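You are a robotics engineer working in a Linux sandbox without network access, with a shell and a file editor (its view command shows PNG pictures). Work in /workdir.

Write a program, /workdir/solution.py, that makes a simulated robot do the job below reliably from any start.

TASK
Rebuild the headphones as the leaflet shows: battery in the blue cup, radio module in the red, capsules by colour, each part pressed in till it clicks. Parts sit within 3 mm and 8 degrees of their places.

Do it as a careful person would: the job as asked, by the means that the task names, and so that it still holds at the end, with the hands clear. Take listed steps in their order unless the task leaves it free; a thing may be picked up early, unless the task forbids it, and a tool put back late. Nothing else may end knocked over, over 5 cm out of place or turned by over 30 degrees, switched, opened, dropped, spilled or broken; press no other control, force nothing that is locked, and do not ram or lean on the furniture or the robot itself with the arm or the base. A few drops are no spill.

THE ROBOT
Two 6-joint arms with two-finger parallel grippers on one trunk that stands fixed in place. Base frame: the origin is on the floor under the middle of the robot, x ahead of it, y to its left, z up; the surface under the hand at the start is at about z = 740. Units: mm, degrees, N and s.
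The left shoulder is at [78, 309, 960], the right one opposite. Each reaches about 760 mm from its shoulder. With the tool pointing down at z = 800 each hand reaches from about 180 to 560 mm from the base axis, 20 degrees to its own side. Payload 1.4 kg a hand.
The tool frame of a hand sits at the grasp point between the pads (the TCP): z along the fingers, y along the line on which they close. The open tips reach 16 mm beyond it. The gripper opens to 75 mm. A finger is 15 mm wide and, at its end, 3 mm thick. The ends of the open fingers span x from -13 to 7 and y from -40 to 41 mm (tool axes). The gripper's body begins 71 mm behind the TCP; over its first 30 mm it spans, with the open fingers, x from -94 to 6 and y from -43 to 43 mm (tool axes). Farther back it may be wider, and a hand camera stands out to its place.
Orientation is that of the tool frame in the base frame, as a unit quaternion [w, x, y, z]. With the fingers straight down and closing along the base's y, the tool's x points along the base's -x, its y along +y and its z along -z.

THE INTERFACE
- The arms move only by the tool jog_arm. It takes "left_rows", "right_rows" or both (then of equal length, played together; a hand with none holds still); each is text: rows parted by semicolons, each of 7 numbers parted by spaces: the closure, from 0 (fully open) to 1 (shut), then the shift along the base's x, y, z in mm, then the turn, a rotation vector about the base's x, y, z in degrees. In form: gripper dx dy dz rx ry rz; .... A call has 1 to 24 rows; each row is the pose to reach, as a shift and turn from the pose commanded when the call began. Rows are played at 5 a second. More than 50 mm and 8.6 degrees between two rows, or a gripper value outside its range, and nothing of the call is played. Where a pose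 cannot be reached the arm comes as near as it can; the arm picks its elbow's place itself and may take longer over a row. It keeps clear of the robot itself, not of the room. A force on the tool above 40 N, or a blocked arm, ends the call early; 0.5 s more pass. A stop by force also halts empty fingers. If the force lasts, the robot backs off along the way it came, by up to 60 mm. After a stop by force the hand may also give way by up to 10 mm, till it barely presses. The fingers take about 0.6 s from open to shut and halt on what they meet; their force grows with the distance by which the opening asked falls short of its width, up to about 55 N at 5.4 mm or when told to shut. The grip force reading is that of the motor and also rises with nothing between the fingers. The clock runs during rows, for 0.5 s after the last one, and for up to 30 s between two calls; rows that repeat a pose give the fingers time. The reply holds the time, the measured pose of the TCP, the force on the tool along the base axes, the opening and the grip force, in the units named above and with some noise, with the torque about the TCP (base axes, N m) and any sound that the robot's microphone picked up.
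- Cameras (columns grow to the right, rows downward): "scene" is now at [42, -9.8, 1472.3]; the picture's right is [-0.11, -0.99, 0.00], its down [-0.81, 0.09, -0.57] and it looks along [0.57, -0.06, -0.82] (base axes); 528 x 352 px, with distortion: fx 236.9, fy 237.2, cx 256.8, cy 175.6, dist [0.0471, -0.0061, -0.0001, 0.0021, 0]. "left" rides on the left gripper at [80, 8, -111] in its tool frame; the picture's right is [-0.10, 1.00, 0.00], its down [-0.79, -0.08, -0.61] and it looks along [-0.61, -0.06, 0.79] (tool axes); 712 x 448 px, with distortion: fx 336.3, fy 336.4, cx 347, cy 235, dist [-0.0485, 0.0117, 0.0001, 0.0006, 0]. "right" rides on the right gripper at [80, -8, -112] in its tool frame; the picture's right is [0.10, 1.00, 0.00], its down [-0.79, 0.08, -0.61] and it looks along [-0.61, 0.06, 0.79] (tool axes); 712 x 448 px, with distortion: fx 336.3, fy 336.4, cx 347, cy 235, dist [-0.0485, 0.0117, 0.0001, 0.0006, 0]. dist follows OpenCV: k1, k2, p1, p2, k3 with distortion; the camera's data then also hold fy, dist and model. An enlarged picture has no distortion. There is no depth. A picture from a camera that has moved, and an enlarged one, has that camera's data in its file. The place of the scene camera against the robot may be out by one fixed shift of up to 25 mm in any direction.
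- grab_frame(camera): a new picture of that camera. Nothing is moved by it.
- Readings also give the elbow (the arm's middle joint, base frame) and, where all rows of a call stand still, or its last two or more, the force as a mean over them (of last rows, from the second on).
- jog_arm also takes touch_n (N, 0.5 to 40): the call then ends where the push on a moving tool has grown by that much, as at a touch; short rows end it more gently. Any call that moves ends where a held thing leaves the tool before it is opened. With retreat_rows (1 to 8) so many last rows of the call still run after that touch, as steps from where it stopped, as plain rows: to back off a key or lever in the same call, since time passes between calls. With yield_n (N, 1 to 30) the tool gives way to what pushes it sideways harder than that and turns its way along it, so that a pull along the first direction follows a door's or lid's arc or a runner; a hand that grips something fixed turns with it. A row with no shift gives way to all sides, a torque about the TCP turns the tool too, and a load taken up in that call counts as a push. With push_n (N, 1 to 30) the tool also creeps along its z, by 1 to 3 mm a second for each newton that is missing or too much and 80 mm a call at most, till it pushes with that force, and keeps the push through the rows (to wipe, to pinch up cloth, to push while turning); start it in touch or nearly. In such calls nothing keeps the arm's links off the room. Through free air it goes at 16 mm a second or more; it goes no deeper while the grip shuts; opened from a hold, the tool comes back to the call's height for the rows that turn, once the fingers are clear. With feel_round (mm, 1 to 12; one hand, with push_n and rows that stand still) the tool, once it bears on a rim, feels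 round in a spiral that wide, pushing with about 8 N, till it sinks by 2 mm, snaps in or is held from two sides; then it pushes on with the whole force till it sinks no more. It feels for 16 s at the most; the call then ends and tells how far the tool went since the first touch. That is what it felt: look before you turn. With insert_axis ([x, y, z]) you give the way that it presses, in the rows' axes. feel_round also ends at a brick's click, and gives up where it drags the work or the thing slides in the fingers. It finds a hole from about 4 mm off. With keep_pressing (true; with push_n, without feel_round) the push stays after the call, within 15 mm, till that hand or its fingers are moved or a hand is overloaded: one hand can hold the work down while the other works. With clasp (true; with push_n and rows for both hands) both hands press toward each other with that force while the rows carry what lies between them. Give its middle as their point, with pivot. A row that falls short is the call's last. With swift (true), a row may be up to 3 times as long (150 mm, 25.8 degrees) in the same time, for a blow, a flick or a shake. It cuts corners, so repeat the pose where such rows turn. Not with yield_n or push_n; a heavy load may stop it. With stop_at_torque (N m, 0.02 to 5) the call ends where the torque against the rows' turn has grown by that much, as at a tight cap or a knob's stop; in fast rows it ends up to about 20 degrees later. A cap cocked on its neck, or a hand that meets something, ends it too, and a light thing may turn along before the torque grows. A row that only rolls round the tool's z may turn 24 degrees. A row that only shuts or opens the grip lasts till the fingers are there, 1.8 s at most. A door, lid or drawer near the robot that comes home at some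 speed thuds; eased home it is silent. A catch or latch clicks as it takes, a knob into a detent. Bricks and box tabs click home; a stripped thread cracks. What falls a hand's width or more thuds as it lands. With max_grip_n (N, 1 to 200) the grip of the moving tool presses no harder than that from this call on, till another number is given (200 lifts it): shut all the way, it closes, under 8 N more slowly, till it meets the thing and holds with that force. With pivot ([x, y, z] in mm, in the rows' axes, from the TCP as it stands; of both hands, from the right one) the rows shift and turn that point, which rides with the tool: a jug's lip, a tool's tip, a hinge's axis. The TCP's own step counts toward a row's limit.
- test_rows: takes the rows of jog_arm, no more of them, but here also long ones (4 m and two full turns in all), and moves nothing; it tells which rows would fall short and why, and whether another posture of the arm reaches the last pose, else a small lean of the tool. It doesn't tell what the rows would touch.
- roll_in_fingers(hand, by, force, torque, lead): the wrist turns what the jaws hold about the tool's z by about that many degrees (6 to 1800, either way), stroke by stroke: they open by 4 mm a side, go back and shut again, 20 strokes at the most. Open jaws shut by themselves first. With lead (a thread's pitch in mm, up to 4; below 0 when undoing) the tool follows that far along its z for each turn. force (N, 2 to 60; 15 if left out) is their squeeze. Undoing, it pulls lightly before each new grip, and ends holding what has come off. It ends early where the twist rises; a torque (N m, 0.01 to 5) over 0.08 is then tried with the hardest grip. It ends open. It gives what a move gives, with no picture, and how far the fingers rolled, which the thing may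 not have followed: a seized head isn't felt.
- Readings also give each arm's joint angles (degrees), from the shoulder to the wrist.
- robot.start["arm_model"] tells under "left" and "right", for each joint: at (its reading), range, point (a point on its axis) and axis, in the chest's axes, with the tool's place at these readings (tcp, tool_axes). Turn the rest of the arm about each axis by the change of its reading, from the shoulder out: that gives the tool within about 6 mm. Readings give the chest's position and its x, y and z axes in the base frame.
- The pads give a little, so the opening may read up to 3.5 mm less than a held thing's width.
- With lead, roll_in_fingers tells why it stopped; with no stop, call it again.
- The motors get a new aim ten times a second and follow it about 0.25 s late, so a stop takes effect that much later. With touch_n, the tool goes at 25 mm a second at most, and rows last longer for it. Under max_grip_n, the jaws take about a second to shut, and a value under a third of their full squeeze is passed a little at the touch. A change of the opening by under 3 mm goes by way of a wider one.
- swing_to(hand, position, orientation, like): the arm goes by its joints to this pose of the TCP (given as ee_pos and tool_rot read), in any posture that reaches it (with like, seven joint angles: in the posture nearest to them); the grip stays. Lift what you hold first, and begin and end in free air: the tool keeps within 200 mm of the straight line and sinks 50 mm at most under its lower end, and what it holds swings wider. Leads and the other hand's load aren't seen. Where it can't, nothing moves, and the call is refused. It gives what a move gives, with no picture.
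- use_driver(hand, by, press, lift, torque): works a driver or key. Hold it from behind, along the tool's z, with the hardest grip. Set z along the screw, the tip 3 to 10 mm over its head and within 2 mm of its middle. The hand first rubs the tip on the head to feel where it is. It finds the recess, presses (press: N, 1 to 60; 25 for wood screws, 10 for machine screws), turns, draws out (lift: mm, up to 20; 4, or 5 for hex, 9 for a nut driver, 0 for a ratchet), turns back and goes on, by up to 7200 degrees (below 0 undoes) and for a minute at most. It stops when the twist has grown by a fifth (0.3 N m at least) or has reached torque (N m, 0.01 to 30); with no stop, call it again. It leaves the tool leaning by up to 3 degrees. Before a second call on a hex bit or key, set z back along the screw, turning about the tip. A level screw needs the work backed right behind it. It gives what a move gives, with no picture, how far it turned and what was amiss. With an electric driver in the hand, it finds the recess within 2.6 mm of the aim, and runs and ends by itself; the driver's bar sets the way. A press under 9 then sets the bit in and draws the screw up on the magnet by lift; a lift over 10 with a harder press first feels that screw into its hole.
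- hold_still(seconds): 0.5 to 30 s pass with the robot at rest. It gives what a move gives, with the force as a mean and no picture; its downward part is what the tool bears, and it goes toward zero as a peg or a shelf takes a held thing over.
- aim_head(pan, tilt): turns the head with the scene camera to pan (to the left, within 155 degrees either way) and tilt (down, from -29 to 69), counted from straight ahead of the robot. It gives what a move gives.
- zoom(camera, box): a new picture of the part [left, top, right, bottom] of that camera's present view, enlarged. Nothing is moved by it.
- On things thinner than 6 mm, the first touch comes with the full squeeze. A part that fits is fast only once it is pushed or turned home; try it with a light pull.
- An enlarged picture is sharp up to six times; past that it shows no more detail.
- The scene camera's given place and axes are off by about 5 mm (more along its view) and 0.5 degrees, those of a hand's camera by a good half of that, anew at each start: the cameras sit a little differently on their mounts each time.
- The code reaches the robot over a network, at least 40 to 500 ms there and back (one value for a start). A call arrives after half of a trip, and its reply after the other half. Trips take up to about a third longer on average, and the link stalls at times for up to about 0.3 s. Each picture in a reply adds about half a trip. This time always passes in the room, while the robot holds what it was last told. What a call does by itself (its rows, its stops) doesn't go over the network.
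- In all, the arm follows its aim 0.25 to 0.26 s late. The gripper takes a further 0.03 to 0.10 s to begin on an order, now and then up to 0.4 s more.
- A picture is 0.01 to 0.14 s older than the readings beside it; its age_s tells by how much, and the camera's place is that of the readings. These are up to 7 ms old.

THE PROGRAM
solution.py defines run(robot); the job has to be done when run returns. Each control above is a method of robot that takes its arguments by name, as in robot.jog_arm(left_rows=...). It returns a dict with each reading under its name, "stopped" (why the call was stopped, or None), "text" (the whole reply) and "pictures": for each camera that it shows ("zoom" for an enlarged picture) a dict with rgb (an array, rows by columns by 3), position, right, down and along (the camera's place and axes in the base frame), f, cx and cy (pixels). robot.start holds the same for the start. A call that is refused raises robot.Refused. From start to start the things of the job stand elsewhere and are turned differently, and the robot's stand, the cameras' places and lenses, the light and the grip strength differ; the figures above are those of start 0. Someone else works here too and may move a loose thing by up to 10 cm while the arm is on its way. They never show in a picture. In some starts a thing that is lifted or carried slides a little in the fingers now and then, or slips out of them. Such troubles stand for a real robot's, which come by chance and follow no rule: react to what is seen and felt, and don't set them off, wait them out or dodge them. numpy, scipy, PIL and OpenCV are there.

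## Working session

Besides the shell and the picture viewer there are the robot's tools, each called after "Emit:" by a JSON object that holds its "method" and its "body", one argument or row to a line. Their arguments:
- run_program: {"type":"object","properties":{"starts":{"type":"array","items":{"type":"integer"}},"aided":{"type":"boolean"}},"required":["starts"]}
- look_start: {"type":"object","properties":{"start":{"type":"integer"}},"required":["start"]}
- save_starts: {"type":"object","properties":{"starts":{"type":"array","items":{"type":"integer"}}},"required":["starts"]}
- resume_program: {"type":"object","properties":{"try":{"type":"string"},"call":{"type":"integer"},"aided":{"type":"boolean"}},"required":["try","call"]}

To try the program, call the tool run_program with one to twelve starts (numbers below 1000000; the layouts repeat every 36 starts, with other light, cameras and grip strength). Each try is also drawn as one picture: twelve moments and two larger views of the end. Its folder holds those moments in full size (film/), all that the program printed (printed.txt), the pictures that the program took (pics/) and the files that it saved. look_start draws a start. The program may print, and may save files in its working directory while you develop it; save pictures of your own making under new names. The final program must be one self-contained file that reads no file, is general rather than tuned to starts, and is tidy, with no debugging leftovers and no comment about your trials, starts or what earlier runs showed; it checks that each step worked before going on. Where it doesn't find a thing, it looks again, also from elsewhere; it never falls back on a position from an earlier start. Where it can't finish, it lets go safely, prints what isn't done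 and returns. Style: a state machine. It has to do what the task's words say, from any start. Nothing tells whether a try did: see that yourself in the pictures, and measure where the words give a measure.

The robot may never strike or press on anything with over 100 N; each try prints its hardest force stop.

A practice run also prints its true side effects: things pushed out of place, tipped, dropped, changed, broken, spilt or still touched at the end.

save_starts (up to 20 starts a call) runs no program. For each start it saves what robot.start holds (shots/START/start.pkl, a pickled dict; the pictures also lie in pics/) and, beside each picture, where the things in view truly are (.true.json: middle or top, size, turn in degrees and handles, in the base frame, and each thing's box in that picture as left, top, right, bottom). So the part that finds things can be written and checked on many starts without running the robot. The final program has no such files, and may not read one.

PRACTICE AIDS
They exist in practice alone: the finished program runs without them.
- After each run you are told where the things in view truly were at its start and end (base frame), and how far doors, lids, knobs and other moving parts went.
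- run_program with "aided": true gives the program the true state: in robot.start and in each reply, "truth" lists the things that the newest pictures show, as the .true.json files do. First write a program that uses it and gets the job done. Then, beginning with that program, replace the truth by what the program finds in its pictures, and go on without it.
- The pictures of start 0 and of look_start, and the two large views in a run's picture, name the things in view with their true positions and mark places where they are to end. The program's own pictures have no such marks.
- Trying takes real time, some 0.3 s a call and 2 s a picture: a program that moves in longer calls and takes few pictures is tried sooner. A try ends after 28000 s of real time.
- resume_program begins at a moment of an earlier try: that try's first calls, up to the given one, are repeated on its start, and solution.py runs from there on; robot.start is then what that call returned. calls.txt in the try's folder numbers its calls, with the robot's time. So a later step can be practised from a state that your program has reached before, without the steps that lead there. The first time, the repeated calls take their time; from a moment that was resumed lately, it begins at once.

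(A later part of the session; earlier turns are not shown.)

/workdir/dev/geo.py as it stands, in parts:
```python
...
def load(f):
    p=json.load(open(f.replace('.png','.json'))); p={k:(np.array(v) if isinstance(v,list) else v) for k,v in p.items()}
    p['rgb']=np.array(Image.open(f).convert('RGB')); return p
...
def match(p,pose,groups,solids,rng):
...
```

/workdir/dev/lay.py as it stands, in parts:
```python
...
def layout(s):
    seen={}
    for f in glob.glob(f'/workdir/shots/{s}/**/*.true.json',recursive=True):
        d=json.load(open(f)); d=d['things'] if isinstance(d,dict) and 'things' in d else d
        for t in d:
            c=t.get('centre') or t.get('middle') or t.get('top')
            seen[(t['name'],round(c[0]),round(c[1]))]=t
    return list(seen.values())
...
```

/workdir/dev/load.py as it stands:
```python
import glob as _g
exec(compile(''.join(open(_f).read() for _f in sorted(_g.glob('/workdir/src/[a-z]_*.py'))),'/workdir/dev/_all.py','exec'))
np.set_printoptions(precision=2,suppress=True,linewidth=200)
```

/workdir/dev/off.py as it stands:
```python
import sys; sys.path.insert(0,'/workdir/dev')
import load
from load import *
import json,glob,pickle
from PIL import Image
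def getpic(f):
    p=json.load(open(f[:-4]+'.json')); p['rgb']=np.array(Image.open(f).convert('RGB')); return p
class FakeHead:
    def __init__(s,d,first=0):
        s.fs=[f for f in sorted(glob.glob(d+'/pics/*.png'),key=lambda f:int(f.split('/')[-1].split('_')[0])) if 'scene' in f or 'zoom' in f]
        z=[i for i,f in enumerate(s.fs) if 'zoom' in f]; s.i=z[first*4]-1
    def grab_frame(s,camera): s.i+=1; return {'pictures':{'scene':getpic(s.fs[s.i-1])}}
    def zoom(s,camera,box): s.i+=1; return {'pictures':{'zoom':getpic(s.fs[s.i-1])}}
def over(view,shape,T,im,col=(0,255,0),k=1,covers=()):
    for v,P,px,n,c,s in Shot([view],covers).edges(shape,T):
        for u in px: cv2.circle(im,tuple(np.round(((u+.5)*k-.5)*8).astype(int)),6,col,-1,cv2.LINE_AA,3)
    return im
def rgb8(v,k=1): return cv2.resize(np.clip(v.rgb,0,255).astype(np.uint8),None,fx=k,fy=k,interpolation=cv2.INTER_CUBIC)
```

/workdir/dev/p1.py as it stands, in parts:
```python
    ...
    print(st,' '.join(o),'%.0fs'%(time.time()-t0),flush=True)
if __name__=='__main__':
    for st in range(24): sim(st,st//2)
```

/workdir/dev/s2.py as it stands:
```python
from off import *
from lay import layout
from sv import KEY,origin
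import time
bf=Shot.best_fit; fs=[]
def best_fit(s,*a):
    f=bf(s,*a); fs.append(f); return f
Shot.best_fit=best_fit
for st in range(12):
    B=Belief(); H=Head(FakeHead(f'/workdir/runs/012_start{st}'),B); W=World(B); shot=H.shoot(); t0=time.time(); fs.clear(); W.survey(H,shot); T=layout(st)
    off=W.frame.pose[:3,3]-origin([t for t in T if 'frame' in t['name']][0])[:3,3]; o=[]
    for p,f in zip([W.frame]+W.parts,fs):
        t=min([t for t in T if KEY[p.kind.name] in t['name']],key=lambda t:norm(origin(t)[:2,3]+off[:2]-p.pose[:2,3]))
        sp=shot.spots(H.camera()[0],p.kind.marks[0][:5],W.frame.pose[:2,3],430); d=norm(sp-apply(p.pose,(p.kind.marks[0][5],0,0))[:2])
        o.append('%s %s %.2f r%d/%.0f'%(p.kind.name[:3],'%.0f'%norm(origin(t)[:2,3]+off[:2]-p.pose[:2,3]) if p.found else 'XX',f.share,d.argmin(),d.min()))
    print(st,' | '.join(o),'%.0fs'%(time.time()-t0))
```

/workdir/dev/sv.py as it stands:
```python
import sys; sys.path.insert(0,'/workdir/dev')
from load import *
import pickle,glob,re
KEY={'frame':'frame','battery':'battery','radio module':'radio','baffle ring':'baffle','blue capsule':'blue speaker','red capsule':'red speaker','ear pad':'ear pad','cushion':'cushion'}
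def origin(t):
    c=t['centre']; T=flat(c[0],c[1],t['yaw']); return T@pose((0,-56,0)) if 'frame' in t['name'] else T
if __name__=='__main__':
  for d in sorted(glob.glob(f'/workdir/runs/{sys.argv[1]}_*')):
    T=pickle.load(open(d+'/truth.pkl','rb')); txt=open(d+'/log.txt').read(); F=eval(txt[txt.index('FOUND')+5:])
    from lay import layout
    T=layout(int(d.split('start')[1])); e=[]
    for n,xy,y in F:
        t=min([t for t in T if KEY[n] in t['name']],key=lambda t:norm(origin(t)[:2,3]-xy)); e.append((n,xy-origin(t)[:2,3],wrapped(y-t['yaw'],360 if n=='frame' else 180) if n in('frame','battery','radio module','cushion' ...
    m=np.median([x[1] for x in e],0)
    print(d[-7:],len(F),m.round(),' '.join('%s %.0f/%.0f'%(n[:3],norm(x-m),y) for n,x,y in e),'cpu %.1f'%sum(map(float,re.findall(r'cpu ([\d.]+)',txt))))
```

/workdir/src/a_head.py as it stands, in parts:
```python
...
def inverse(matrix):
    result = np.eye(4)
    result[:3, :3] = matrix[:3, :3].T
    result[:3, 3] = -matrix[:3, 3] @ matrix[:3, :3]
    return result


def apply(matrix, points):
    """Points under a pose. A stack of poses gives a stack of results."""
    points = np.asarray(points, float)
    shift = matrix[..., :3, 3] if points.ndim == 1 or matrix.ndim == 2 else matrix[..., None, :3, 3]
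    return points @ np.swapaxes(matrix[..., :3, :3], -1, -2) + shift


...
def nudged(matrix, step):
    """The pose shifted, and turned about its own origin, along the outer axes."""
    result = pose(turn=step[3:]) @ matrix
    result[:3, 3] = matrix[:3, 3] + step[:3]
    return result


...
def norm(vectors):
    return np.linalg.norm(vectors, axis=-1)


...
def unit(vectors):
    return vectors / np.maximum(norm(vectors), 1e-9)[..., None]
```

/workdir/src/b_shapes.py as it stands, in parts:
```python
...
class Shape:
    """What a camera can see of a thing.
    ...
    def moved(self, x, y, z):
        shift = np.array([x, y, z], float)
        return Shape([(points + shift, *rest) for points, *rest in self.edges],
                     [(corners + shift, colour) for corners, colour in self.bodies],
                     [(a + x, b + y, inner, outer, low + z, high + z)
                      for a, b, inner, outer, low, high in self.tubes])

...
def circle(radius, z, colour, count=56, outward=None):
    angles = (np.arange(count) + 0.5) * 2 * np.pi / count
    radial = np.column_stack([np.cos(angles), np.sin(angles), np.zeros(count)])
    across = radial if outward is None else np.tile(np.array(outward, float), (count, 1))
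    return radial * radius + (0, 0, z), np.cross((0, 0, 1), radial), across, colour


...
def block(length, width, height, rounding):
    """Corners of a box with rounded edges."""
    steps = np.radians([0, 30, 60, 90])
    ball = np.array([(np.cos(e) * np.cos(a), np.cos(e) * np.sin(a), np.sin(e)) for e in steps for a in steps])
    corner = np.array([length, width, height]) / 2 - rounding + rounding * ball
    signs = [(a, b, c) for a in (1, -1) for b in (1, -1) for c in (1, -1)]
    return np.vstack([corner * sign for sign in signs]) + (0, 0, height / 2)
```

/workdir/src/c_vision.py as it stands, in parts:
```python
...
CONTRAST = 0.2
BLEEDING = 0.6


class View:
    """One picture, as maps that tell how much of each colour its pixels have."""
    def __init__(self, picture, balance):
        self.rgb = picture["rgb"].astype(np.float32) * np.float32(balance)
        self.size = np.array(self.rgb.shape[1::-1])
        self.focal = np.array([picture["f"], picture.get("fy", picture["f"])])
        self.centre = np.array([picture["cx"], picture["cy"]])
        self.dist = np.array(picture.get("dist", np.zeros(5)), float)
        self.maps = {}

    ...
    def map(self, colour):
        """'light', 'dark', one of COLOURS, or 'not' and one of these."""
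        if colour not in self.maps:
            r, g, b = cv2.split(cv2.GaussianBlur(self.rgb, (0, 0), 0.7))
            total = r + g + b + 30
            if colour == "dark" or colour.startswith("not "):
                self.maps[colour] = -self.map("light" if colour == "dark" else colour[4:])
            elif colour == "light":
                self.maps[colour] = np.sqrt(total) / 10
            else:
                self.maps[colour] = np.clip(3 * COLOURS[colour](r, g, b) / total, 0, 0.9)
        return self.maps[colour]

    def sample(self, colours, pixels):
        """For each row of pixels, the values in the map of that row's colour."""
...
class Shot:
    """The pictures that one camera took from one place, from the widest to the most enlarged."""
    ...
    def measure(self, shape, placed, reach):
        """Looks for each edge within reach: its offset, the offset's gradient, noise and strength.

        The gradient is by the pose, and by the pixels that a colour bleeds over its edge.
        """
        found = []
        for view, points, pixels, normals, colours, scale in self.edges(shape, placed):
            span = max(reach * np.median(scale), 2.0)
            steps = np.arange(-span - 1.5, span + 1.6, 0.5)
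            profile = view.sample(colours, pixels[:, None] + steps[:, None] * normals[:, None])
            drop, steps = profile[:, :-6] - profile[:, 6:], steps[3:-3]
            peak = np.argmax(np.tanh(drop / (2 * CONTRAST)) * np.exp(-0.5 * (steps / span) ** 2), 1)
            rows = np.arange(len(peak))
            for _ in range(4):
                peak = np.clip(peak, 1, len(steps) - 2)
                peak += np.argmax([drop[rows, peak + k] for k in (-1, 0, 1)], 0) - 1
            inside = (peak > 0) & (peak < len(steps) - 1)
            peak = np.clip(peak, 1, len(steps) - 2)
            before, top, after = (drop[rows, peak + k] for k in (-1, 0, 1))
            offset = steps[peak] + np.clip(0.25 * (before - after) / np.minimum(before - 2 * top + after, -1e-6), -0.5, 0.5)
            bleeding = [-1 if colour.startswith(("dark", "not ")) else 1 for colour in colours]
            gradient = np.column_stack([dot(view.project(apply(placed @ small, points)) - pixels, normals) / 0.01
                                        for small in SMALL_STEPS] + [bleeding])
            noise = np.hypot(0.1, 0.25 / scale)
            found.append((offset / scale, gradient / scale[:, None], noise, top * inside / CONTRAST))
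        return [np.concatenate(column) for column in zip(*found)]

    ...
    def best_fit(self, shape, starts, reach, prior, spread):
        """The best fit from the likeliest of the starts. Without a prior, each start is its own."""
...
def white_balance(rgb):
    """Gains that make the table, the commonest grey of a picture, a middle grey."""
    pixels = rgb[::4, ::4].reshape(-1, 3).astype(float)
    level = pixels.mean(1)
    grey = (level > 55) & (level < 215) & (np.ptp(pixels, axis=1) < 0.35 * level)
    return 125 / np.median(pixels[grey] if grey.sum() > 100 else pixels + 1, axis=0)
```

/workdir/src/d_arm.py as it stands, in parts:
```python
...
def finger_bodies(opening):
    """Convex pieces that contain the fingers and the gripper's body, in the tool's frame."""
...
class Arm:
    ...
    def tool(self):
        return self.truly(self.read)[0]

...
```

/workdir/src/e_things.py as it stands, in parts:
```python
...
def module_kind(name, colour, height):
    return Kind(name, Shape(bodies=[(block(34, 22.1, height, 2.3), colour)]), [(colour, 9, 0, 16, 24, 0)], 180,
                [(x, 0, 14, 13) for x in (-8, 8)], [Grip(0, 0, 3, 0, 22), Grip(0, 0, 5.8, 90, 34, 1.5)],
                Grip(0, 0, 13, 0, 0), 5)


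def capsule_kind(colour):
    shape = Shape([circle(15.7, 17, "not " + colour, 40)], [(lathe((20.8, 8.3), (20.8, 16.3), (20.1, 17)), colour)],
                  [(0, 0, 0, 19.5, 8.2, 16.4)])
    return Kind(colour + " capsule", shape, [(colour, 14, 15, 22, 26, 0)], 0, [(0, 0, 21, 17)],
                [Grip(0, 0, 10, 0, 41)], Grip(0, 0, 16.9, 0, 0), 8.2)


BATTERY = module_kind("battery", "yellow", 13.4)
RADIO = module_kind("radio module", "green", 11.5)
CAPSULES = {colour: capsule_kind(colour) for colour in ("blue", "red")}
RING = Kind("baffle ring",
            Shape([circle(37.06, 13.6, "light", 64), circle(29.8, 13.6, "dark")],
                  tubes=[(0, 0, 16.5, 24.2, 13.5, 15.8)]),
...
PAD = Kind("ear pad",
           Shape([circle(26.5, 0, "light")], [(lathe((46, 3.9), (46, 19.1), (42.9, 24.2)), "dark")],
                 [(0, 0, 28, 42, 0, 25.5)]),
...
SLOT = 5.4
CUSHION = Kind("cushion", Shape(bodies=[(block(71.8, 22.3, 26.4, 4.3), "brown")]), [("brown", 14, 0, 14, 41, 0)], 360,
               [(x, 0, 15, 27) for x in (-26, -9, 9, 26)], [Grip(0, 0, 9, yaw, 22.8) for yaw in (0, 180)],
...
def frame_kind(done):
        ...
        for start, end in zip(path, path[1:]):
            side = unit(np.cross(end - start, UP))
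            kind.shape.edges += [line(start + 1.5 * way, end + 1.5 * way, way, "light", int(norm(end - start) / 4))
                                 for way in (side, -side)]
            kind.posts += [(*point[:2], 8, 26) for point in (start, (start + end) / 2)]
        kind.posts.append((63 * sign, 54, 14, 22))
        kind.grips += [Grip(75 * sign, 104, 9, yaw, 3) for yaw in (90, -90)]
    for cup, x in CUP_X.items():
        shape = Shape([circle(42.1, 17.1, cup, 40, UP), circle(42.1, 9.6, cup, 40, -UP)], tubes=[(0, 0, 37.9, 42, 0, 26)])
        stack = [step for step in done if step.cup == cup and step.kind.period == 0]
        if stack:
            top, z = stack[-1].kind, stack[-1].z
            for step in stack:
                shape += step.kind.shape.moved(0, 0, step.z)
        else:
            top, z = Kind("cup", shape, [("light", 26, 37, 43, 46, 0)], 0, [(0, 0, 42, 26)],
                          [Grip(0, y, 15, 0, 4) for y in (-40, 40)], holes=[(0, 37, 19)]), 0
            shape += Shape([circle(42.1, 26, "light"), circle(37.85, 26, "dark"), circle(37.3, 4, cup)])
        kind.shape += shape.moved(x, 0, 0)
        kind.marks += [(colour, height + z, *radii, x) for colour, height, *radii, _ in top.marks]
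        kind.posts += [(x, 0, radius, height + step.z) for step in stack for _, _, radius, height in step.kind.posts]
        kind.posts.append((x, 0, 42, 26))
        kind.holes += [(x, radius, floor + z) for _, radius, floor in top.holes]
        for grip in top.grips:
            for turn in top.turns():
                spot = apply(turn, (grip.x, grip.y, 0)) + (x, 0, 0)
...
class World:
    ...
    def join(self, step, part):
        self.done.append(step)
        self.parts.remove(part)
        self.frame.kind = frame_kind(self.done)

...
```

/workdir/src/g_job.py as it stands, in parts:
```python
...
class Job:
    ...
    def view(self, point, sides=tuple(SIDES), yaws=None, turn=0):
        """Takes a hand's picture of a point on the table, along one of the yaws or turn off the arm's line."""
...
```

View /workdir/runs/014_start0/film.png

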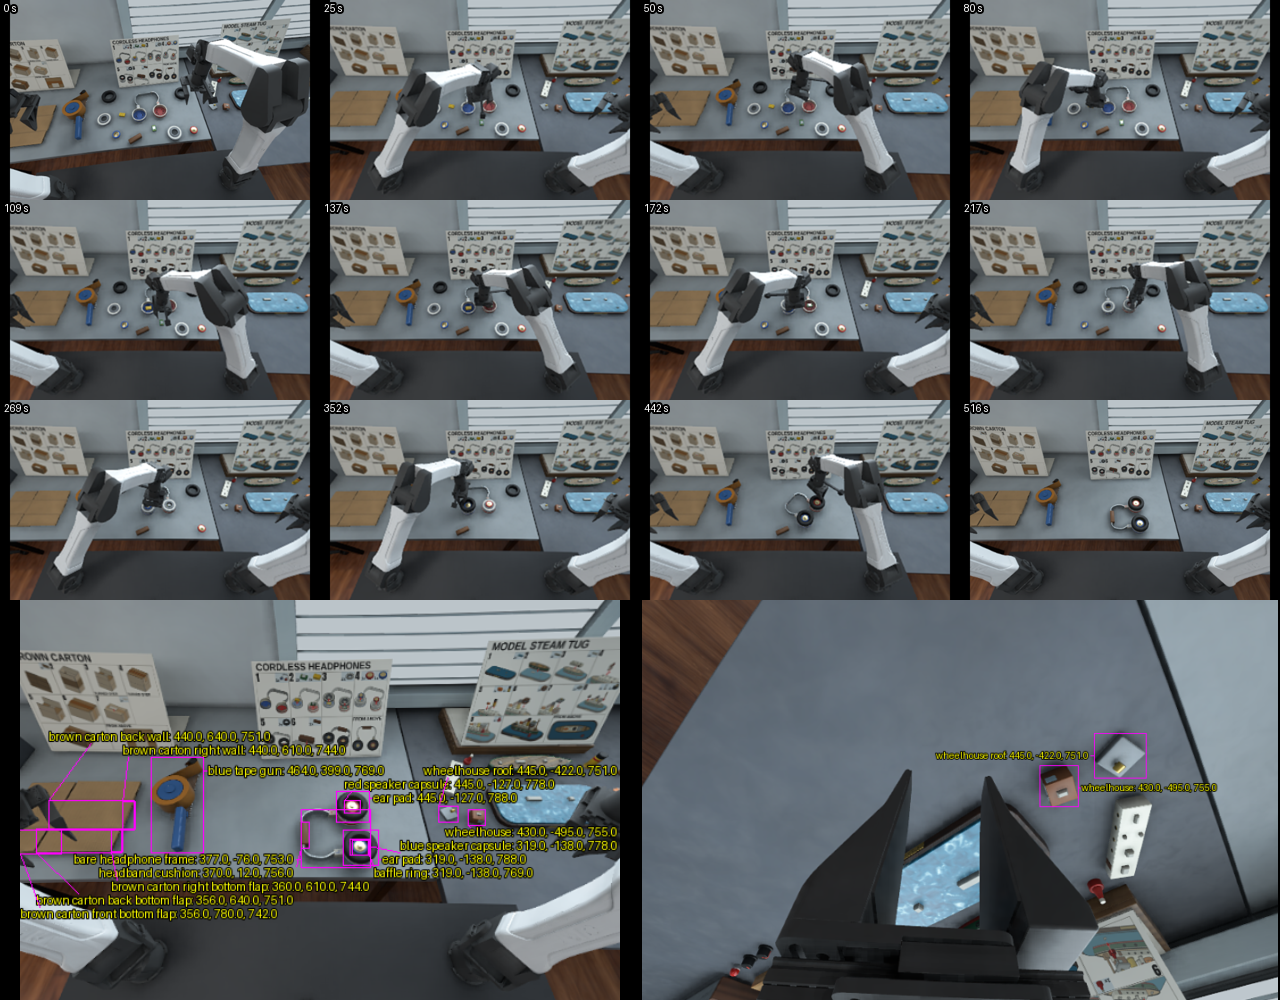

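```bash
cd /workdir; cat dev/c1.py; grep -B1 "held " runs/014_start0/log.txt | grep grab | awk '{printf "%s ",$1}'; echo; ls runs/014_start0/pics | head -20 | tr '\n' ' '; grep -h mount runs/014_start*/log.txt; grep -h CLICKED runs/014_start*/log.txt | sed -n '9p;18p'
```

```text
from off import *
from lay import layout
from sv import KEY,origin
from scipy.optimize import least_squares
data=pickle.load(open('/workdir/dev/framepics.pkl','rb'))
for t in layout(0):
    if any(k in t['name'] for k in KEY.values()): print(t['name'],t['size'],t['centre'][2],end='; ')
print()
MODELS={
 'battery':(lambda p:Shape(bodies=[(block(*p),'yellow')]),[34,22,13,2]),
 'radio module':(lambda p:Shape(bodies=[(block(*p),'green')]),[34,22,10.8,1]),
 'cushion':(lambda p:Shape(bodies=[(block(*p),'brown')]),[72,22,26,3.8]),
 'ear pad':(lambda p:Shape([circle(p[0],0,'light')],[(lathe((p[1],p[2]),(p[1],p[3]),(p[4],p[5])),'dark')],[(0,0,28,42,0,25.5)]),[27.2,45.8,4.9,18.9,42.8,24.4]),
 'blue capsule':(lambda p:Shape([circle(p[0],p[1],'not blue',40)],[(lathe((p[2],p[3]),(p[2],p[4]-.7),(p[2]-.7,p[4])),'blue')]),[15.6,16.9,20.9,8.2,16.9]),
 'red capsule':(lambda p:Shape([circle(p[0],p[1],'not red',40)],[(lathe((p[2],p[3]),(p[2],p[4]-.7),(p[2]-.7,p[4])),'red')]),[15.6,16.9,20.9,8.2,16.9]),
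 'baffle ring':(lambda p:Shape([circle(p[0],p[2],'light',64),circle(p[1],p[2],'dark')]),[37.05,29.9,13.5]),
}
L={s:layout(s) for s in(0,5,7)}
for name,(mk,p) in MODELS.items():
    p=np.array(p,float); obs=[]
    for d in data:
        sh=Shot([View(d['pic'],white_balance(d['pic']['rgb']))],[apply(inverse(d['mount']),c) for c in finger_bodies(75)])
        W=origin([t for t in L[d['st']] if 'frame' in t['name']][0])
        for t in L[d['st']]:
            if KEY[name] in t['name']:
                X=d['T']@inverse(W)@origin(t)
                if sh.shows(X) and norm(X[:3,3])<330: obs.append([sh,X,X])
    sp=np.diag([2,2,.7,.3,.3,2])**2
    for it in range(3):
        S=mk(p); H=np.eye(len(p))/.7**2; b=np.zeros(len(p)); sh_=[]; rs=[]
        for o in obs:
            sh,X,X0=o; f=sh.best_fit(S,[X],3,X0,sp); o[1]=f.pose; sh_.append(f.share)
            if f.share<.4: continue
            off,g,n,st=sh.measure(S,f.pose,1.0); base=list(sh.edges(S,f.pose))[0]; cols=[]
            for k in range(len(p)):
                q=p.copy(); q[k]+=.02; e=list(sh.edges(mk(q),f.pose))[0]
                if len(e[2])!=len(base[2]): break
                cols.append(((e[2]-base[2])*base[3]).sum(1)/base[5]/.02)
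            if len(cols)<len(p): continue
            A=np.clip(np.array(cols).T,-1.5,1.5); w=(st>.3)/(4*n**2)/(1+(off/.5)**2)**2; rs.append(off[st>.3])
            Hg=np.linalg.inv(g.T@(g*w[:,None])+np.linalg.inv(sp)); C=A.T@(g*w[:,None]); gg=g.T@(w*off)-np.linalg.inv(sp)@twist(inverse(X0)@f.pose)
            H+=A.T@(A*w[:,None])-C@Hg@C.T; b+=A.T@(w*off)-C@Hg@gg
        p+=np.linalg.solve(H,b)
    print(name,len(obs),p,'share',np.percentile(sh_,[10,50]),'mad %.2f'%(1.48*np.median(abs(np.concatenate(rs)))))
#40 #42 #44 #67 #69 #73 #101 #103 #105 #111 #136 #138 #140 #165 #167 #169 #197 #199 #205 #209 #240 #242 #246 #269 #271 #276 #327 #329 #335 
000_left.json 000_left.png 000_right.json 000_right.png 000_scene.json 000_scene.png 005_scene.json 005_scene.png 006_zoom.json 006_zoom.png 007_zoom.json 007_zoom.png 008_zoom.json 008_zoom.png 009_zoom.json 009_zoom.png 013_left.json 013_left.png 016_left.json 016_left.png     mount True [ 4.86 -0.49 -3.81  0.05  0.21  0.1 ]
    mount True [-1.38  1.95  3.83 -0.13 -0.03  0.16]
    mount True [ 1.61 -2.03 -3.37 -0.09 -0.05  0.02]
    mount True [-0.8  -0.68  4.47 -0.14  0.22  0.09]
    CLICKED True lash [array([ 0.14,  0.02, -0.01,  0.01, -0.07,  0.02]), array([ 0.16,  0.02, -0.  ,  0.01,  0.01, -0.05])]
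    CLICKED True lash [array([ 0.11,  0.01,  0.  , -0.01,  0.  , -0.01]), array([ 0.13,  0.01,  0.  ,  0.  , -0.01, -0.01])]
```

```bash
cd /workdir; python3 - <<'EOF'
def sub(f,a,b,n=1):
    s=open(f).read(); assert a in s,(f,a); open(f,'w').write(s.replace(a,b,n))
f='src/c_vision.py'
sub(f,'''            profile = view.sample(colours, pixels[:, None] + steps[:, None] * normals[:, None])
            drop, steps = profile[:, :-6] - profile[:, 6:], steps[3:-3]
            peak = np.argmax(np.tanh(drop / (2 * CONTRAST)) * np.exp(-0.5 * (steps / span) ** 2), 1)
            rows = np.arange(len(peak))
''','''            across = (pixels[:, None] + steps[:, None] * normals[:, None]).astype(np.float32)
            drop, change = (profile[:, :-6] - profile[:, 6:] for profile in (
                view.sample(colours, across), cv2.remap(view.rgb, across, None, cv2.INTER_LINEAR)))
            steps, rows = steps[3:-3], np.arange(len(points))
            peak = np.argmax(np.tanh(drop / (2 * CONTRAST)) * np.exp(-0.5 * (steps / span) ** 2), 1)
            strength = drop[rows, peak] / CONTRAST
            if PLAIN: drop = dot(change, unit(change[rows, peak])[:, None])
''')
sub(f,"top * inside / CONTRAST","strength * inside")
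sub(f,"BLEEDING = 0.6\n","BLEEDING = 0.6\nPLAIN = True\n")
sub(f,'''self.rgb = picture["rgb"].astype(np.float32) * np.float32(balance)''','''self.rgb = cv2.GaussianBlur(picture["rgb"].astype(np.float32) * np.float32(balance), (0, 0), 0.7)''')
sub(f,"cv2.split(cv2.GaussianBlur(self.rgb, (0, 0), 0.7))","cv2.split(self.rgb)")
EOF
cat > dev/h1.py <<'EOF'
from off import *
import re
K={k.name:k for k in[BATTERY,RADIO,RING,PAD,CUSHION,*CAPSULES.values()]}
def arr(s): return np.array(s.split(),float)
def items(d):
    mounts={}; 
    for l in open(d+'/log.txt'):
        if 'grab_frame' in l: n=int(l.split()[0][1:]); side=l.split()[2]
        if 'mount True' in l:
            st=getpic(f'{d}/pics/000_{side}.png'); mounts[side]=arr(l[l.index('[')+1:l.index(']')])
        m=re.match(r'STATE approach real \d+ (\w+) (.*) ([\d.]+) pitch (\d+)',l)
        if m: kind,width,pitch=m[2],float(m[3]),int(m[4]); first=None
        if l.strip().startswith('held'):
            if first is None: first=arr(l[l.rindex('[')+1:l.rindex(']')])
            yield n,side,kind,width,pitch,first,mounts[side]
GM={'left':None}
def given(side):
    s=1 if side=='left' else -1
    M=np.eye(4); M[:3,:3]=Rotation.from_matrix(np.array([[-.1*s,1,0],[-.79,-.08*s,-.61],[-.61,-.06*s,.79]]).T).as_matrix(); M[:3,3]=(80,8*s,-111.5); return M
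if __name__=='__main__':
  for d in sys.argv[1:]:
    fs=sorted(glob.glob(d+'/pics/*_left.png')+glob.glob(d+'/pics/*_right.png'),key=lambda f:int(f.split('/')[-1].split('_')[0]))[2:]
    ns=[int(l.split()[0][1:]) for l in open(d+'/log.txt') if 'grab_frame' in l and 'scene' not in l]; F=dict(zip(ns,fs))
    for n,side,kind,width,pitch,first,dm in items(d):
        k=K[kind]
        if k in(RING,PAD): continue
        p=getpic(F[n]); M=nudged(given(side),dm); g=[g for g in k.grips if g.width==width][0]; held=nudged(inverse(g.tool(pitch)),first); o=[]
        for pl in(False,True):
            load.PLAIN=pl; sh=Shot([View(p,white_balance(p['rgb']))],[apply(inverse(M),b) for b in finger_bodies(width-1)])
            e=inverse(M)@held; f=sh.best_fit(k.shape,[e],3,e,np.diag([4,4,4,.7,.7,1.5])**2)
            f2=sh.best_fit(k.shape,[e],3,e,np.diag([2,2,.1,.3,.3,1.5])**2)
            o.append('%.2f %s | %.2f %s'%(f.share,gap(held,M@f.pose)[:3].round(1),f2.share,gap(held,M@f2.pose)[:2].round(1)))
        print(n,kind[:7],'   ||  '.join(o))
EOF
cd dev; python3 h1.py ../runs/014_start0 ../runs/014_start1 | sed 's/ \+/ /g'
```

```text
40 battery 1.00 [ 1.2 -0.7 0.7] | 1.00 [ 1.6 -0.7] || 1.00 [ 1.6 -0.7 0.1] | 1.00 [ 1.6 -0.7]
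42 battery 1.00 [ 0.6 -0.8 1.1] | 0.94 [ 1.3 -0.5] || 0.94 [ 1.9 -0.7 -0.5] | 0.97 [ 1.7 -0.8]
44 battery 0.91 [ 1. -0.7 0.6] | 0.91 [ 1.4 -0.7] || 1.00 [ 2.3 -1. -1.1] | 1.00 [ 1.6 -1. ]
67 radio m 0.79 [-0.4 -0.6 2.9] | 0.77 [ 1.1 -0.6] || 0.82 [ 0.7 -0.6 1. ] | 0.82 [ 1.4 -0.6]
69 radio m 0.82 [-1.5 -0.5 4.5] | 0.55 [ 0.5 -1.1] || 0.85 [ 0.8 -0.8 0.9] | 0.85 [ 1.4 -0.8]
73 radio m 0.68 [-0.9 -0.7 2.6] | 0.55 [ 0.3 -0.6] || 0.85 [ 0.8 -1. 1.1] | 0.85 [ 1.4 -0.9]
165 blue ca 0.92 [ 1.3 -0.7 0.6] | 0.92 [ 1.7 -0.6] || 0.99 [ 1.4 -0.8 0.4] | 0.99 [ 1.7 -0.7]
167 blue ca 0.97 [ 1.6 -0.5 -0. ] | 0.97 [ 1.6 -0.6] || 0.88 [ 1.2 -0.8 0.7] | 0.90 [ 1.7 -0.7]
169 blue ca 0.97 [ 1.9 -0.7 -0.3] | 0.96 [ 1.7 -0.7] || 0.93 [ 1.6 -0.8 0.3] | 0.97 [ 1.8 -0.7]
197 red cap 0.76 [ 0.5 -0.7 1.1] | 0.75 [ 1.2 -0.6] || 0.94 [ 1.5 -0.7 -0.5] | 0.97 [ 1.2 -0.7]
199 red cap 0.73 [ 0.2 -0.6 1.5] | 0.73 [ 1.2 -0.5] || 0.85 [ 1.3 -0.6 -0.3] | 0.87 [ 1.1 -0.6]
205 red cap 0.72 [ 0. -0.7 1.7] | 0.67 [ 1.2 -0.4] || 0.86 [ 2.1 -0.7 -1.2] | 0.81 [ 1.1 -0.6]
209 red cap 0.74 [ 0.7 -0.7 0.9] | 0.71 [ 1.2 -0.6] || 0.89 [ 2. -0.7 -1.2] | 0.83 [ 1.1 -0.6]
327 cushion 0.92 [ 0.6 -0.5 1. ] | 0.89 [ 1. -0.4] || 0.92 [ 0.9 -0.5 0.3] | 0.92 [ 1.1 -0.5]
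329 cushion 0.97 [ 0.4 -0.7 0.9] | 0.97 [ 0.9 -0.7] || 0.97 [ 0.9 -0.6 0.3] | 0.97 [ 1.1 -0.6]
335 cushion 0.97 [ 0.5 -0.6 1. ] | 0.95 [ 1. -0.7] || 0.97 [ 1. -0.5 0.1] | 0.97 [ 1.1 -0.6]
48 battery 1.00 [ 0. -1.1 1.2] | 1.00 [ 0.8 -1.1] || 1.00 [ 0.7 -1.1 -0.1] | 1.00 [ 0.6 -1.1]
50 battery 1.00 [ 0.1 -1.3 0.7] | 1.00 [ 0.6 -1.3] || 1.00 [ 1.4 -1.4 -0.9] | 1.00 [ 0.8 -1.3]
53 battery 1.00 [ 0.1 -1.3 0.4] | 1.00 [ 0.4 -1.3] || 1.00 [ 1.4 -1.6 -1.2] | 1.00 [ 0.6 -1.5]
86 radio m 0.81 [-0.5 -1. 2. ] | 0.81 [ 0.7 -1.1] || 0.78 [ 0.2 -1.1 1. ] | 0.78 [ 0.8 -1.2]
88 radio m 0.79 [-1.8 -0.8 4. ] | 0.55 [ 0. -1.5] || 0.84 [ 0.3 -1.2 1. ] | 0.84 [ 0.9 -1.3]
91 radio m 0.71 [-1.4 -1.2 2.6] | 0.61 [-0.1 -1.2] || 0.84 [ 0.7 -1.4 0.1] | 0.84 [ 0.8 -1.4]
95 radio m 0.79 [-2.2 -1. 4.2] | 0.51 [-0.4 -0.8] || 0.84 [ 0.2 -1.3 1.2] | 0.84 [ 0.9 -1.3]
101 radio m 0.63 [-1.5 -1. 2.5] | 0.53 [-0.3 -0.9] || 0.84 [ 0.3 -1.3 1. ] | 0.84 [ 0.9 -1.4]
213 blue ca 0.92 [-0.1 -2.1 0.7] | 0.92 [ 0.4 -2. ] || 1.00 [-0.2 -2.2 0.7] | 1.00 [ 0.3 -2.1]
215 blue ca 0.80 [-0.4 -2.2 1.6] | 0.91 [ 0.2 -2.2] || 0.87 [-0.2 -2.1 0.8] | 0.94 [ 0.4 -2.1]
221 blue ca 0.82 [-0.5 -2.3 1.6] | 0.87 [ 0.3 -2.3] || 0.88 [ 0. -2.1 0.5] | 0.88 [ 0.5 -1.9]
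253 red cap 0.80 [-0.6 -1.1 2.2] | 0.76 [ 0.7 -1. ] || 0.96 [ 0.7 -1.1 0. ] | 0.97 [ 0.7 -1. ]
255 red cap 0.77 [-0.7 -0.9 2.2] | 0.73 [ 0.7 -0.7] || 0.84 [ 0.5 -1. 0.1] | 0.81 [ 0.7 -1. ]
261 red cap 0.79 [-0.6 -1.1 2.3] | 0.68 [ 0.9 -0.9] || 0.89 [ 1.3 -1. -0.7] | 0.89 [ 0.8 -0.8]
266 red cap 0.78 [-0.9 -1. 2.6] | 0.68 [ 0.8 -1.3] || 0.84 [ 1.3 -0.9 -0.7] | 0.83 [ 0.8 -0.9]
411 cushion 0.95 [ 0.1 -1.2 1.1] | 0.90 [ 0.5 -1.3] || 0.95 [ 0.6 -1.1 0.3] | 0.95 [ 0.7 -1.1]
413 cushion 0.93 [ 0. -1.3 1.3] | 0.86 [ 0.5 -1.4] || 0.95 [ 0.4 -1.1 0.5] | 0.97 [ 0.7 -1.1]
416 cushion 0.93 [ 0.1 -1.2 1.6] | 0.78 [ 0.6 -1.3] || 0.95 [ 0.6 -1.1 0.4] | 0.97 [ 0.8 -1.1]
```

```bash
cd /workdir; sed -i 's/            if PLAIN: drop = /            drop = /; /^PLAIN = True/d' src/c_vision.py; cd dev; python3 - <<'EOF'
s=open('c1.py').read()
s=s.replace("base=list(","g=g[:,:6]; base=list(").replace("[34,22,13,2]","[34,22.1,13.4,2.3]").replace("[34,22,10.8,1]","[34,22.1,11.5,2.3]")
s=s.replace("for t in layout(0):\n    if any(k in t['name'] for k in KEY.values()): print(t['name'],t['size'],t['centre'][2],end='; ')\nprint()\n","")
s=s.replace("}\nL=",""" 'frame':(lambda p:sum([Shape([circle(p[0],p[1],c,40,UP),circle(p[0],p[2],c,40,-UP),circle(p[3],26,'light'),circle(p[4],26,'dark'),circle(p[5],4,c)],tubes=[(0,0,37.9,42,0,26)]).moved(x,0,0) for c,x in CUP_X.items()],Shape()),[42.1,17.1,9.6,42.1,37.85,37.3]),
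}
L=""").replace("norm(X[:3,3])<330","norm(X[:3,3])<300")
open('c1.py','w').write(s)
EOF
time python3 c1.py; python3 s2.py | cut -c1-200 | head -6
```

```text
battery 19 [33.64 21.69 13.48  1.66] share [0.84 0.97] mad 0.12
radio module 30 [34.08 22.12 10.84  1.56] share [0.68 0.78] mad 0.19
cushion 28 [71.98 23.01 27.23  4.57] share [0.87 0.96] mad 0.14
ear pad 5 [26.32 46.12  3.95 19.12 42.76 24.3 ] share [0.81 0.9 ] mad 0.17
blue capsule 11 [15.51 16.95 20.86  8.26 16.98] share [0.96 0.99] mad 0.18
red capsule 2 [15.44 17.34 20.57  8.39 17.18] share [0.96 0.98] mad 0.12
baffle ring 9 [36.97 29.81 13.87] share [0.95 1.  ] mad 0.07
frame 81 [41.98 17.08  9.17 42.07 38.01 37.4 ] share [0.87 0.93] mad 0.22
0 fra 0 0.89 r0/1 | bat 0 0.93 r0/0 | rad 0 0.88 r0/4 | baf 1 1.00 r0/0 | baf 0 1.00 r1/0 | blu 0 0.98 r0/0 | red 1 0.95 r0/0 | ear 1 0.95 r0/6 | ear 2 0.95 r1/3 | cus 1 0.97 r4/1 6s
1 fra 0 0.89 r0/1 | bat 1 0.89 r0/1 | rad 1 0.81 r0/5 | baf 1 1.00 r0/1 | baf 1 1.00 r1/0 | blu 0 0.99 r0/0 | red 1 0.92 r0/1 | ear 1 0.99 r1/2 | ear 1 0.97 r0/7 | cus 1 1.00 r6/2 6s
2 fra 0 0.89 r1/1 | bat 1 1.00 r0/0 | rad 2 0.94 r0/2 | baf 3 1.00 r0/1 | baf 2 1.00 r1/1 | blu 3 0.77 r0/1 | red 2 0.94 r0/1 | ear 3 0.99 r0/4 | ear 2 0.97 r1/3 | cus 1 0.88 r5/2 6s
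3 fra 0 0.85 r0/1 | bat 1 0.99 r0/1 | rad 2 0.86 r0/6 | baf 1 1.00 r0/1 | baf 1 1.00 r1/1 | blu 1 0.96 r0/0 | red 1 0.97 r0/1 | ear 1 1.00 r2/1 | ear 1 0.99 r1/5 | cus 1 0.76 r4/2 5s
4 fra 0 0.89 r1/0 | bat 0 0.61 r0/1 | rad 1 0.81 r0/3 | baf 1 1.00 r0/1 | baf 1 1.00 r1/1 | blu 1 0.78 r0/1 | red 1 0.95 r0/1 | ear 2 0.96 r0/3 | ear 2 0.96 r1/4 | cus 1 0.94 r4/1 6s
5 fra 0 0.90 r1/1 | bat 1 0.79 r0/2 | rad 1 0.83 r0/2 | baf 1 1.00 r0/1 | baf 0 1.00 r1/1 | blu 1 0.87 r0/1 | red 1 0.92 r0/1 | ear 1 0.92 r0/4 | ear 1 0.89 r1/8 | cus 1 0.94 r5/1 6s
real	0m16.852s
user	0m16.068s
sys	0m0.795s
```

```bash
cd /workdir; python3 - <<'EOF'
def sub(f,a,b,n=1):
    s=open(f).read(); assert a in s,(f,a); open(f,'w').write(s.replace(a,b,n))
f='src/e_things.py'
sub(f,"block(34, 22.1, height, 2.3)","block(33.9, 22, height, 1.6)")
sub(f,'"yellow", 13.4','"yellow", 13.3'); sub(f,'"green", 11.5','"green", 10.9')
sub(f,"block(71.8, 22.3, 26.4, 4.3)","block(72, 23, 27.1, 4.5)")
sub(f,"circle(15.7, 17,","circle(15.5, 17,")
sub(f,'circle(37.06, 13.6, "light", 64), circle(29.8, 13.6, "dark")','circle(37, 13.8, "light", 64), circle(29.8, 13.8, "dark")')
sub(f,"circle(26.5, 0,","circle(26.4, 0,")
sub(f,"circle(42.1, 17.1, cup, 40, UP), circle(42.1, 9.6, cup, 40, -UP)","circle(42, 17.1, cup, 40, UP), circle(42, 9.2, cup, 40, -UP)")
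sub(f,'circle(42.1, 26, "light"), circle(37.85, 26, "dark"), circle(37.3, 4, cup)','circle(42, 26, "light"), circle(38, 26, "dark"), circle(37.4, 4, cup)')
EOF
cd dev; python3 s2.py | awk -F'|' '{print $2,$3,$6,$7,$10}' ; cd ..; grep -B2 -A1 "^STATE plan" runs/014_start1/log.txt | grep -A2 "confirm [bre]" | cut -c1-150 | head -12; grep -B1 "held " runs/014_start1/log.txt | grep grab | awk '{printf "%s ",$1}'; grep -A4 find_slot runs/014_start*/log.txt | grep grab
```

```text
 bat 0 0.94 r0/0   rad 0 0.92 r0/4   blu 1 0.97 r0/0   red 1 0.96 r0/0   cus 1 1.00 r4/1 6s
 bat 1 0.96 r0/1   rad 1 0.82 r0/6   blu 0 0.99 r0/1   red 1 0.93 r0/1   cus 1 0.99 r6/1 6s
 bat 1 1.00 r0/0   rad 2 0.93 r0/3   blu 3 0.86 r0/1   red 2 0.94 r0/1   cus 1 0.96 r5/2 6s
 bat 1 0.97 r0/1   rad 1 0.83 r0/6   blu 1 0.97 r0/1   red 1 0.98 r0/1   cus 1 0.88 r4/2 5s
 bat 0 0.60 r0/1   rad 1 0.81 r0/3   blu 1 0.80 r0/1   red 1 0.95 r0/2   cus 1 0.99 r4/1 6s
 bat 1 0.81 r0/2   rad 1 0.86 r0/2   blu 1 0.91 r0/1   red 1 0.93 r0/1   cus 1 0.89 r5/1 6s
 bat 1 0.97 r0/1   rad 1 0.86 r0/4   blu 1 0.96 r0/1   red 0 0.97 r0/1   cus 0 0.96 r4/2 5s
 bat 1 0.83 r0/1   rad 1 0.79 r0/4   blu 1 0.97 r0/1   red 1 0.97 r0/1   cus 1 1.00 r4/1 6s
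 bat 1 0.78 r0/1   rad 0 0.96 r0/5   blu 1 1.00 r0/1   red 1 0.96 r0/2   cus 1 0.99 r5/0 5s
 bat 2 0.86 r0/2   rad 2 0.89 r0/2   blu 2 0.96 r0/1   red 2 0.95 r0/1   cus 2 0.97 r3/1 6s
 bat 1 0.72 r0/1   rad 1 0.69 r0/4   blu 1 0.99 r0/0   red 0 0.97 r0/0   cus 1 0.96 r4/2 6s
 bat 1 0.72 r0/1   rad 1 0.76 r0/2   blu 2 0.98 r0/1   red 2 0.96 r0/1   cus 1 1.00 r3/1 5s
#48 #50 #53 #86 #88 #91 #95 #101 #124 #126 #128 #134 #140 #144 #150 #179 #181 #187 #213 #215 #221 #253 #255 #261 #266 #304 #306 #312 #337 #339 #341 #347 #351 #355 #361 #411 #413 #416 runs/014_start0/log.txt-  #292 grab_frame left
runs/014_start1/log.txt-  #380 grab_frame right
```

```bash
cd /workdir; sed -n '/STATE approach real 59/,/STATE approach real 74/p' runs/014_start1/log.txt | grep -v "  #" | cut -c1-150; python3 - <<'EOF'
import cv2,numpy as np
fs=['014_start1/ov/0347','014_start1/ov/0351','014_start0/ov/0292','014_start1/ov/0380','014_start1/ov/0416','014_start0/ov/0209']
ims=[cv2.resize(cv2.imread(f'runs/{n}.jpg')[70:370,150:570],None,fx=1.1,fy=1.1,interpolation=cv2.INTER_CUBIC) for n in fs]
cv2.imwrite('a.png',np.vstack([np.hstack(ims[:3]),np.hstack(ims[3:])]))
EOF
```

```text
STATE approach real 59 right battery 22 pitch 0 blue 
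    confirm battery True share 0.96 n 69 chi 0 [-0.1  0.2 -0.3 -0.   0.1 -0. ] at [313.8  63.1 740. ] 15.3
    confirm battery True share 1.00 n 72 chi 1 [-0.1  0.6  0.1 -0.   0.  -0. ] at [313.7  64.1 740. ] 15.2
STATE grasp real 65
STATE plan real 74
STATE approach real 74 right battery 22 pitch 0 blue 
```

View /workdir/a.png

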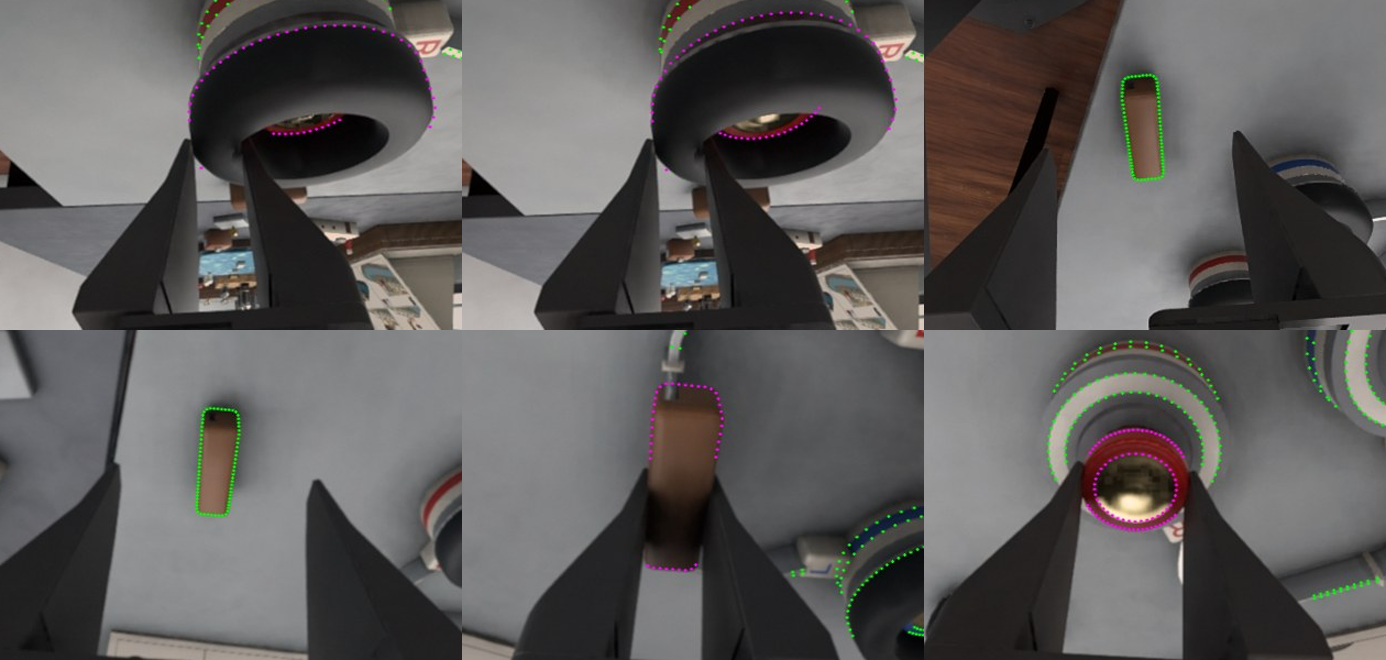

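```bash
cd /workdir; sed -n '/STATE grasp real 65/,/STATE plan real 74/p' runs/014_start1/log.txt | cut -c1-150;  sed -n '/STATE approach real 441/,/STATE plan real 456/p' runs/014_start1/log.txt | cut -c1-150 | tail -11
```

```text
STATE grasp real 65
  #29 t66 r n3 [0.47 0.5 -0.5 -13.5 0.4 -0.2 -0.5]  [319.5, 70.2, 771.1] F [3.3, 4.1, 1.0] o 39.7  
  #30 t68 r n4 [0.47 -0.8 -0.4 -8.6 -0.0 -0.0 -0.1]  [319.8, 70.2, 762.7] F [-0.3, -0.8, 0.7] o 39.7  
  #31 t69 r n1 [0.47 -1.0 -0.3 -0.2 0.1 -0.1 0.0]  [318.8, 69.0, 759.3] F [7.1, 8.6, -1.5] o 39.7  
  #32 t70 r n2 [0.47 -0.1 0.9 3.2 0.1 -0.0 0.2]  [317.3, 68.9, 759.3] F [2.0, 0.7, -0.3] o 39.7  
  #33 t71 r n2 [0.47 1.0 1.4 3.3 0.1 -0.1 0.1]  [317.2, 68.4, 760.4] F [-3.1, -3.2, -0.9] o 39.7  
  #34 t72 r n2 [0.47 -0.8 -2.6 -8.8 -0.8 0.7 0.2]  [317.7, 68.6, 758.5] F [-2.2, -2.5, 0.9] o 39.7  
  #35 t73 r n3 [0.31 0.0 0.0 0.0 0.0 0.0 0.0]  [318.3, 67.5, 758.4] F [0.9, 1.2, 0.4] o 52.0  
  #36 t75 r n5 [0.31 0.9 -1.2 43.0 -0.5 0.2 0.1]  [316.5, 65.8, 794.9] F [-5.1, -8.1, -0.9] o 52.0  
STATE plan real 74
    confirm ear pad True share 0.95 n 71 chi 1 [-0.2 -0.5 -0.3 -0.1 -0.  -0. ] at [ 582.7 -253.2  740. ] -1.4
STATE grasp real 448
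  #285 t374 r n4 [0.49 2.0 -0.8 -14.9 -0.2 0.1 0.0]  [557.7, -266.5, 782.2] F [-0.9, -0.4, 0.5] o 37.7  
  #286 t376 r n4 [0.49 -1.6 1.0 -7.8 -0.1 -0.3 0.1]  [559.1, -264.6, 775.5] F [-0.2, -0.5, 2.1] o 37.7  
  #287 t377 r n2 [0.49 -3.1 0.4 -1.0 -0.1 0.2 0.1]  [553.8, -265.4, 768.3] F [8.2, -0.7, -0.5] o 37.7  
  #288 t378 r n3 [0.49 2.3 0.6 6.3 -0.1 -0.3 0.2]  [553.2, -265.0, 771.2] F [-0.9, 0.3, -1.2] o 37.7  
  #289 t379 r n2 [0.49 2.7 1.1 3.3 0.2 -0.6 0.3]  [557.1, -264.9, 777.2] F [6.6, -0.5, -2.3] o 37.7  
  #290 t380 r n1 [0.49 -1.4 -1.7 -6.4 0.0 0.4 -0.6]  [557.9, -265.5, 776.3] F [4.4, -0.6, -0.1] o 37.7  
  #291 t381 r n3 [0.34 0.0 0.0 0.0 0.0 0.0 0.0]  [557.1, -265.7, 774.5] F [0.8, -0.5, 0.4] o 50.2  
  #292 t383 r n5 [0.34 0.1 -0.7 42.3 0.0 0.0 -0.1]  [555.5, -266.0, 809.7] F [-1.8, 0.1, -1.4] o 50.2  
STATE plan real 456
```

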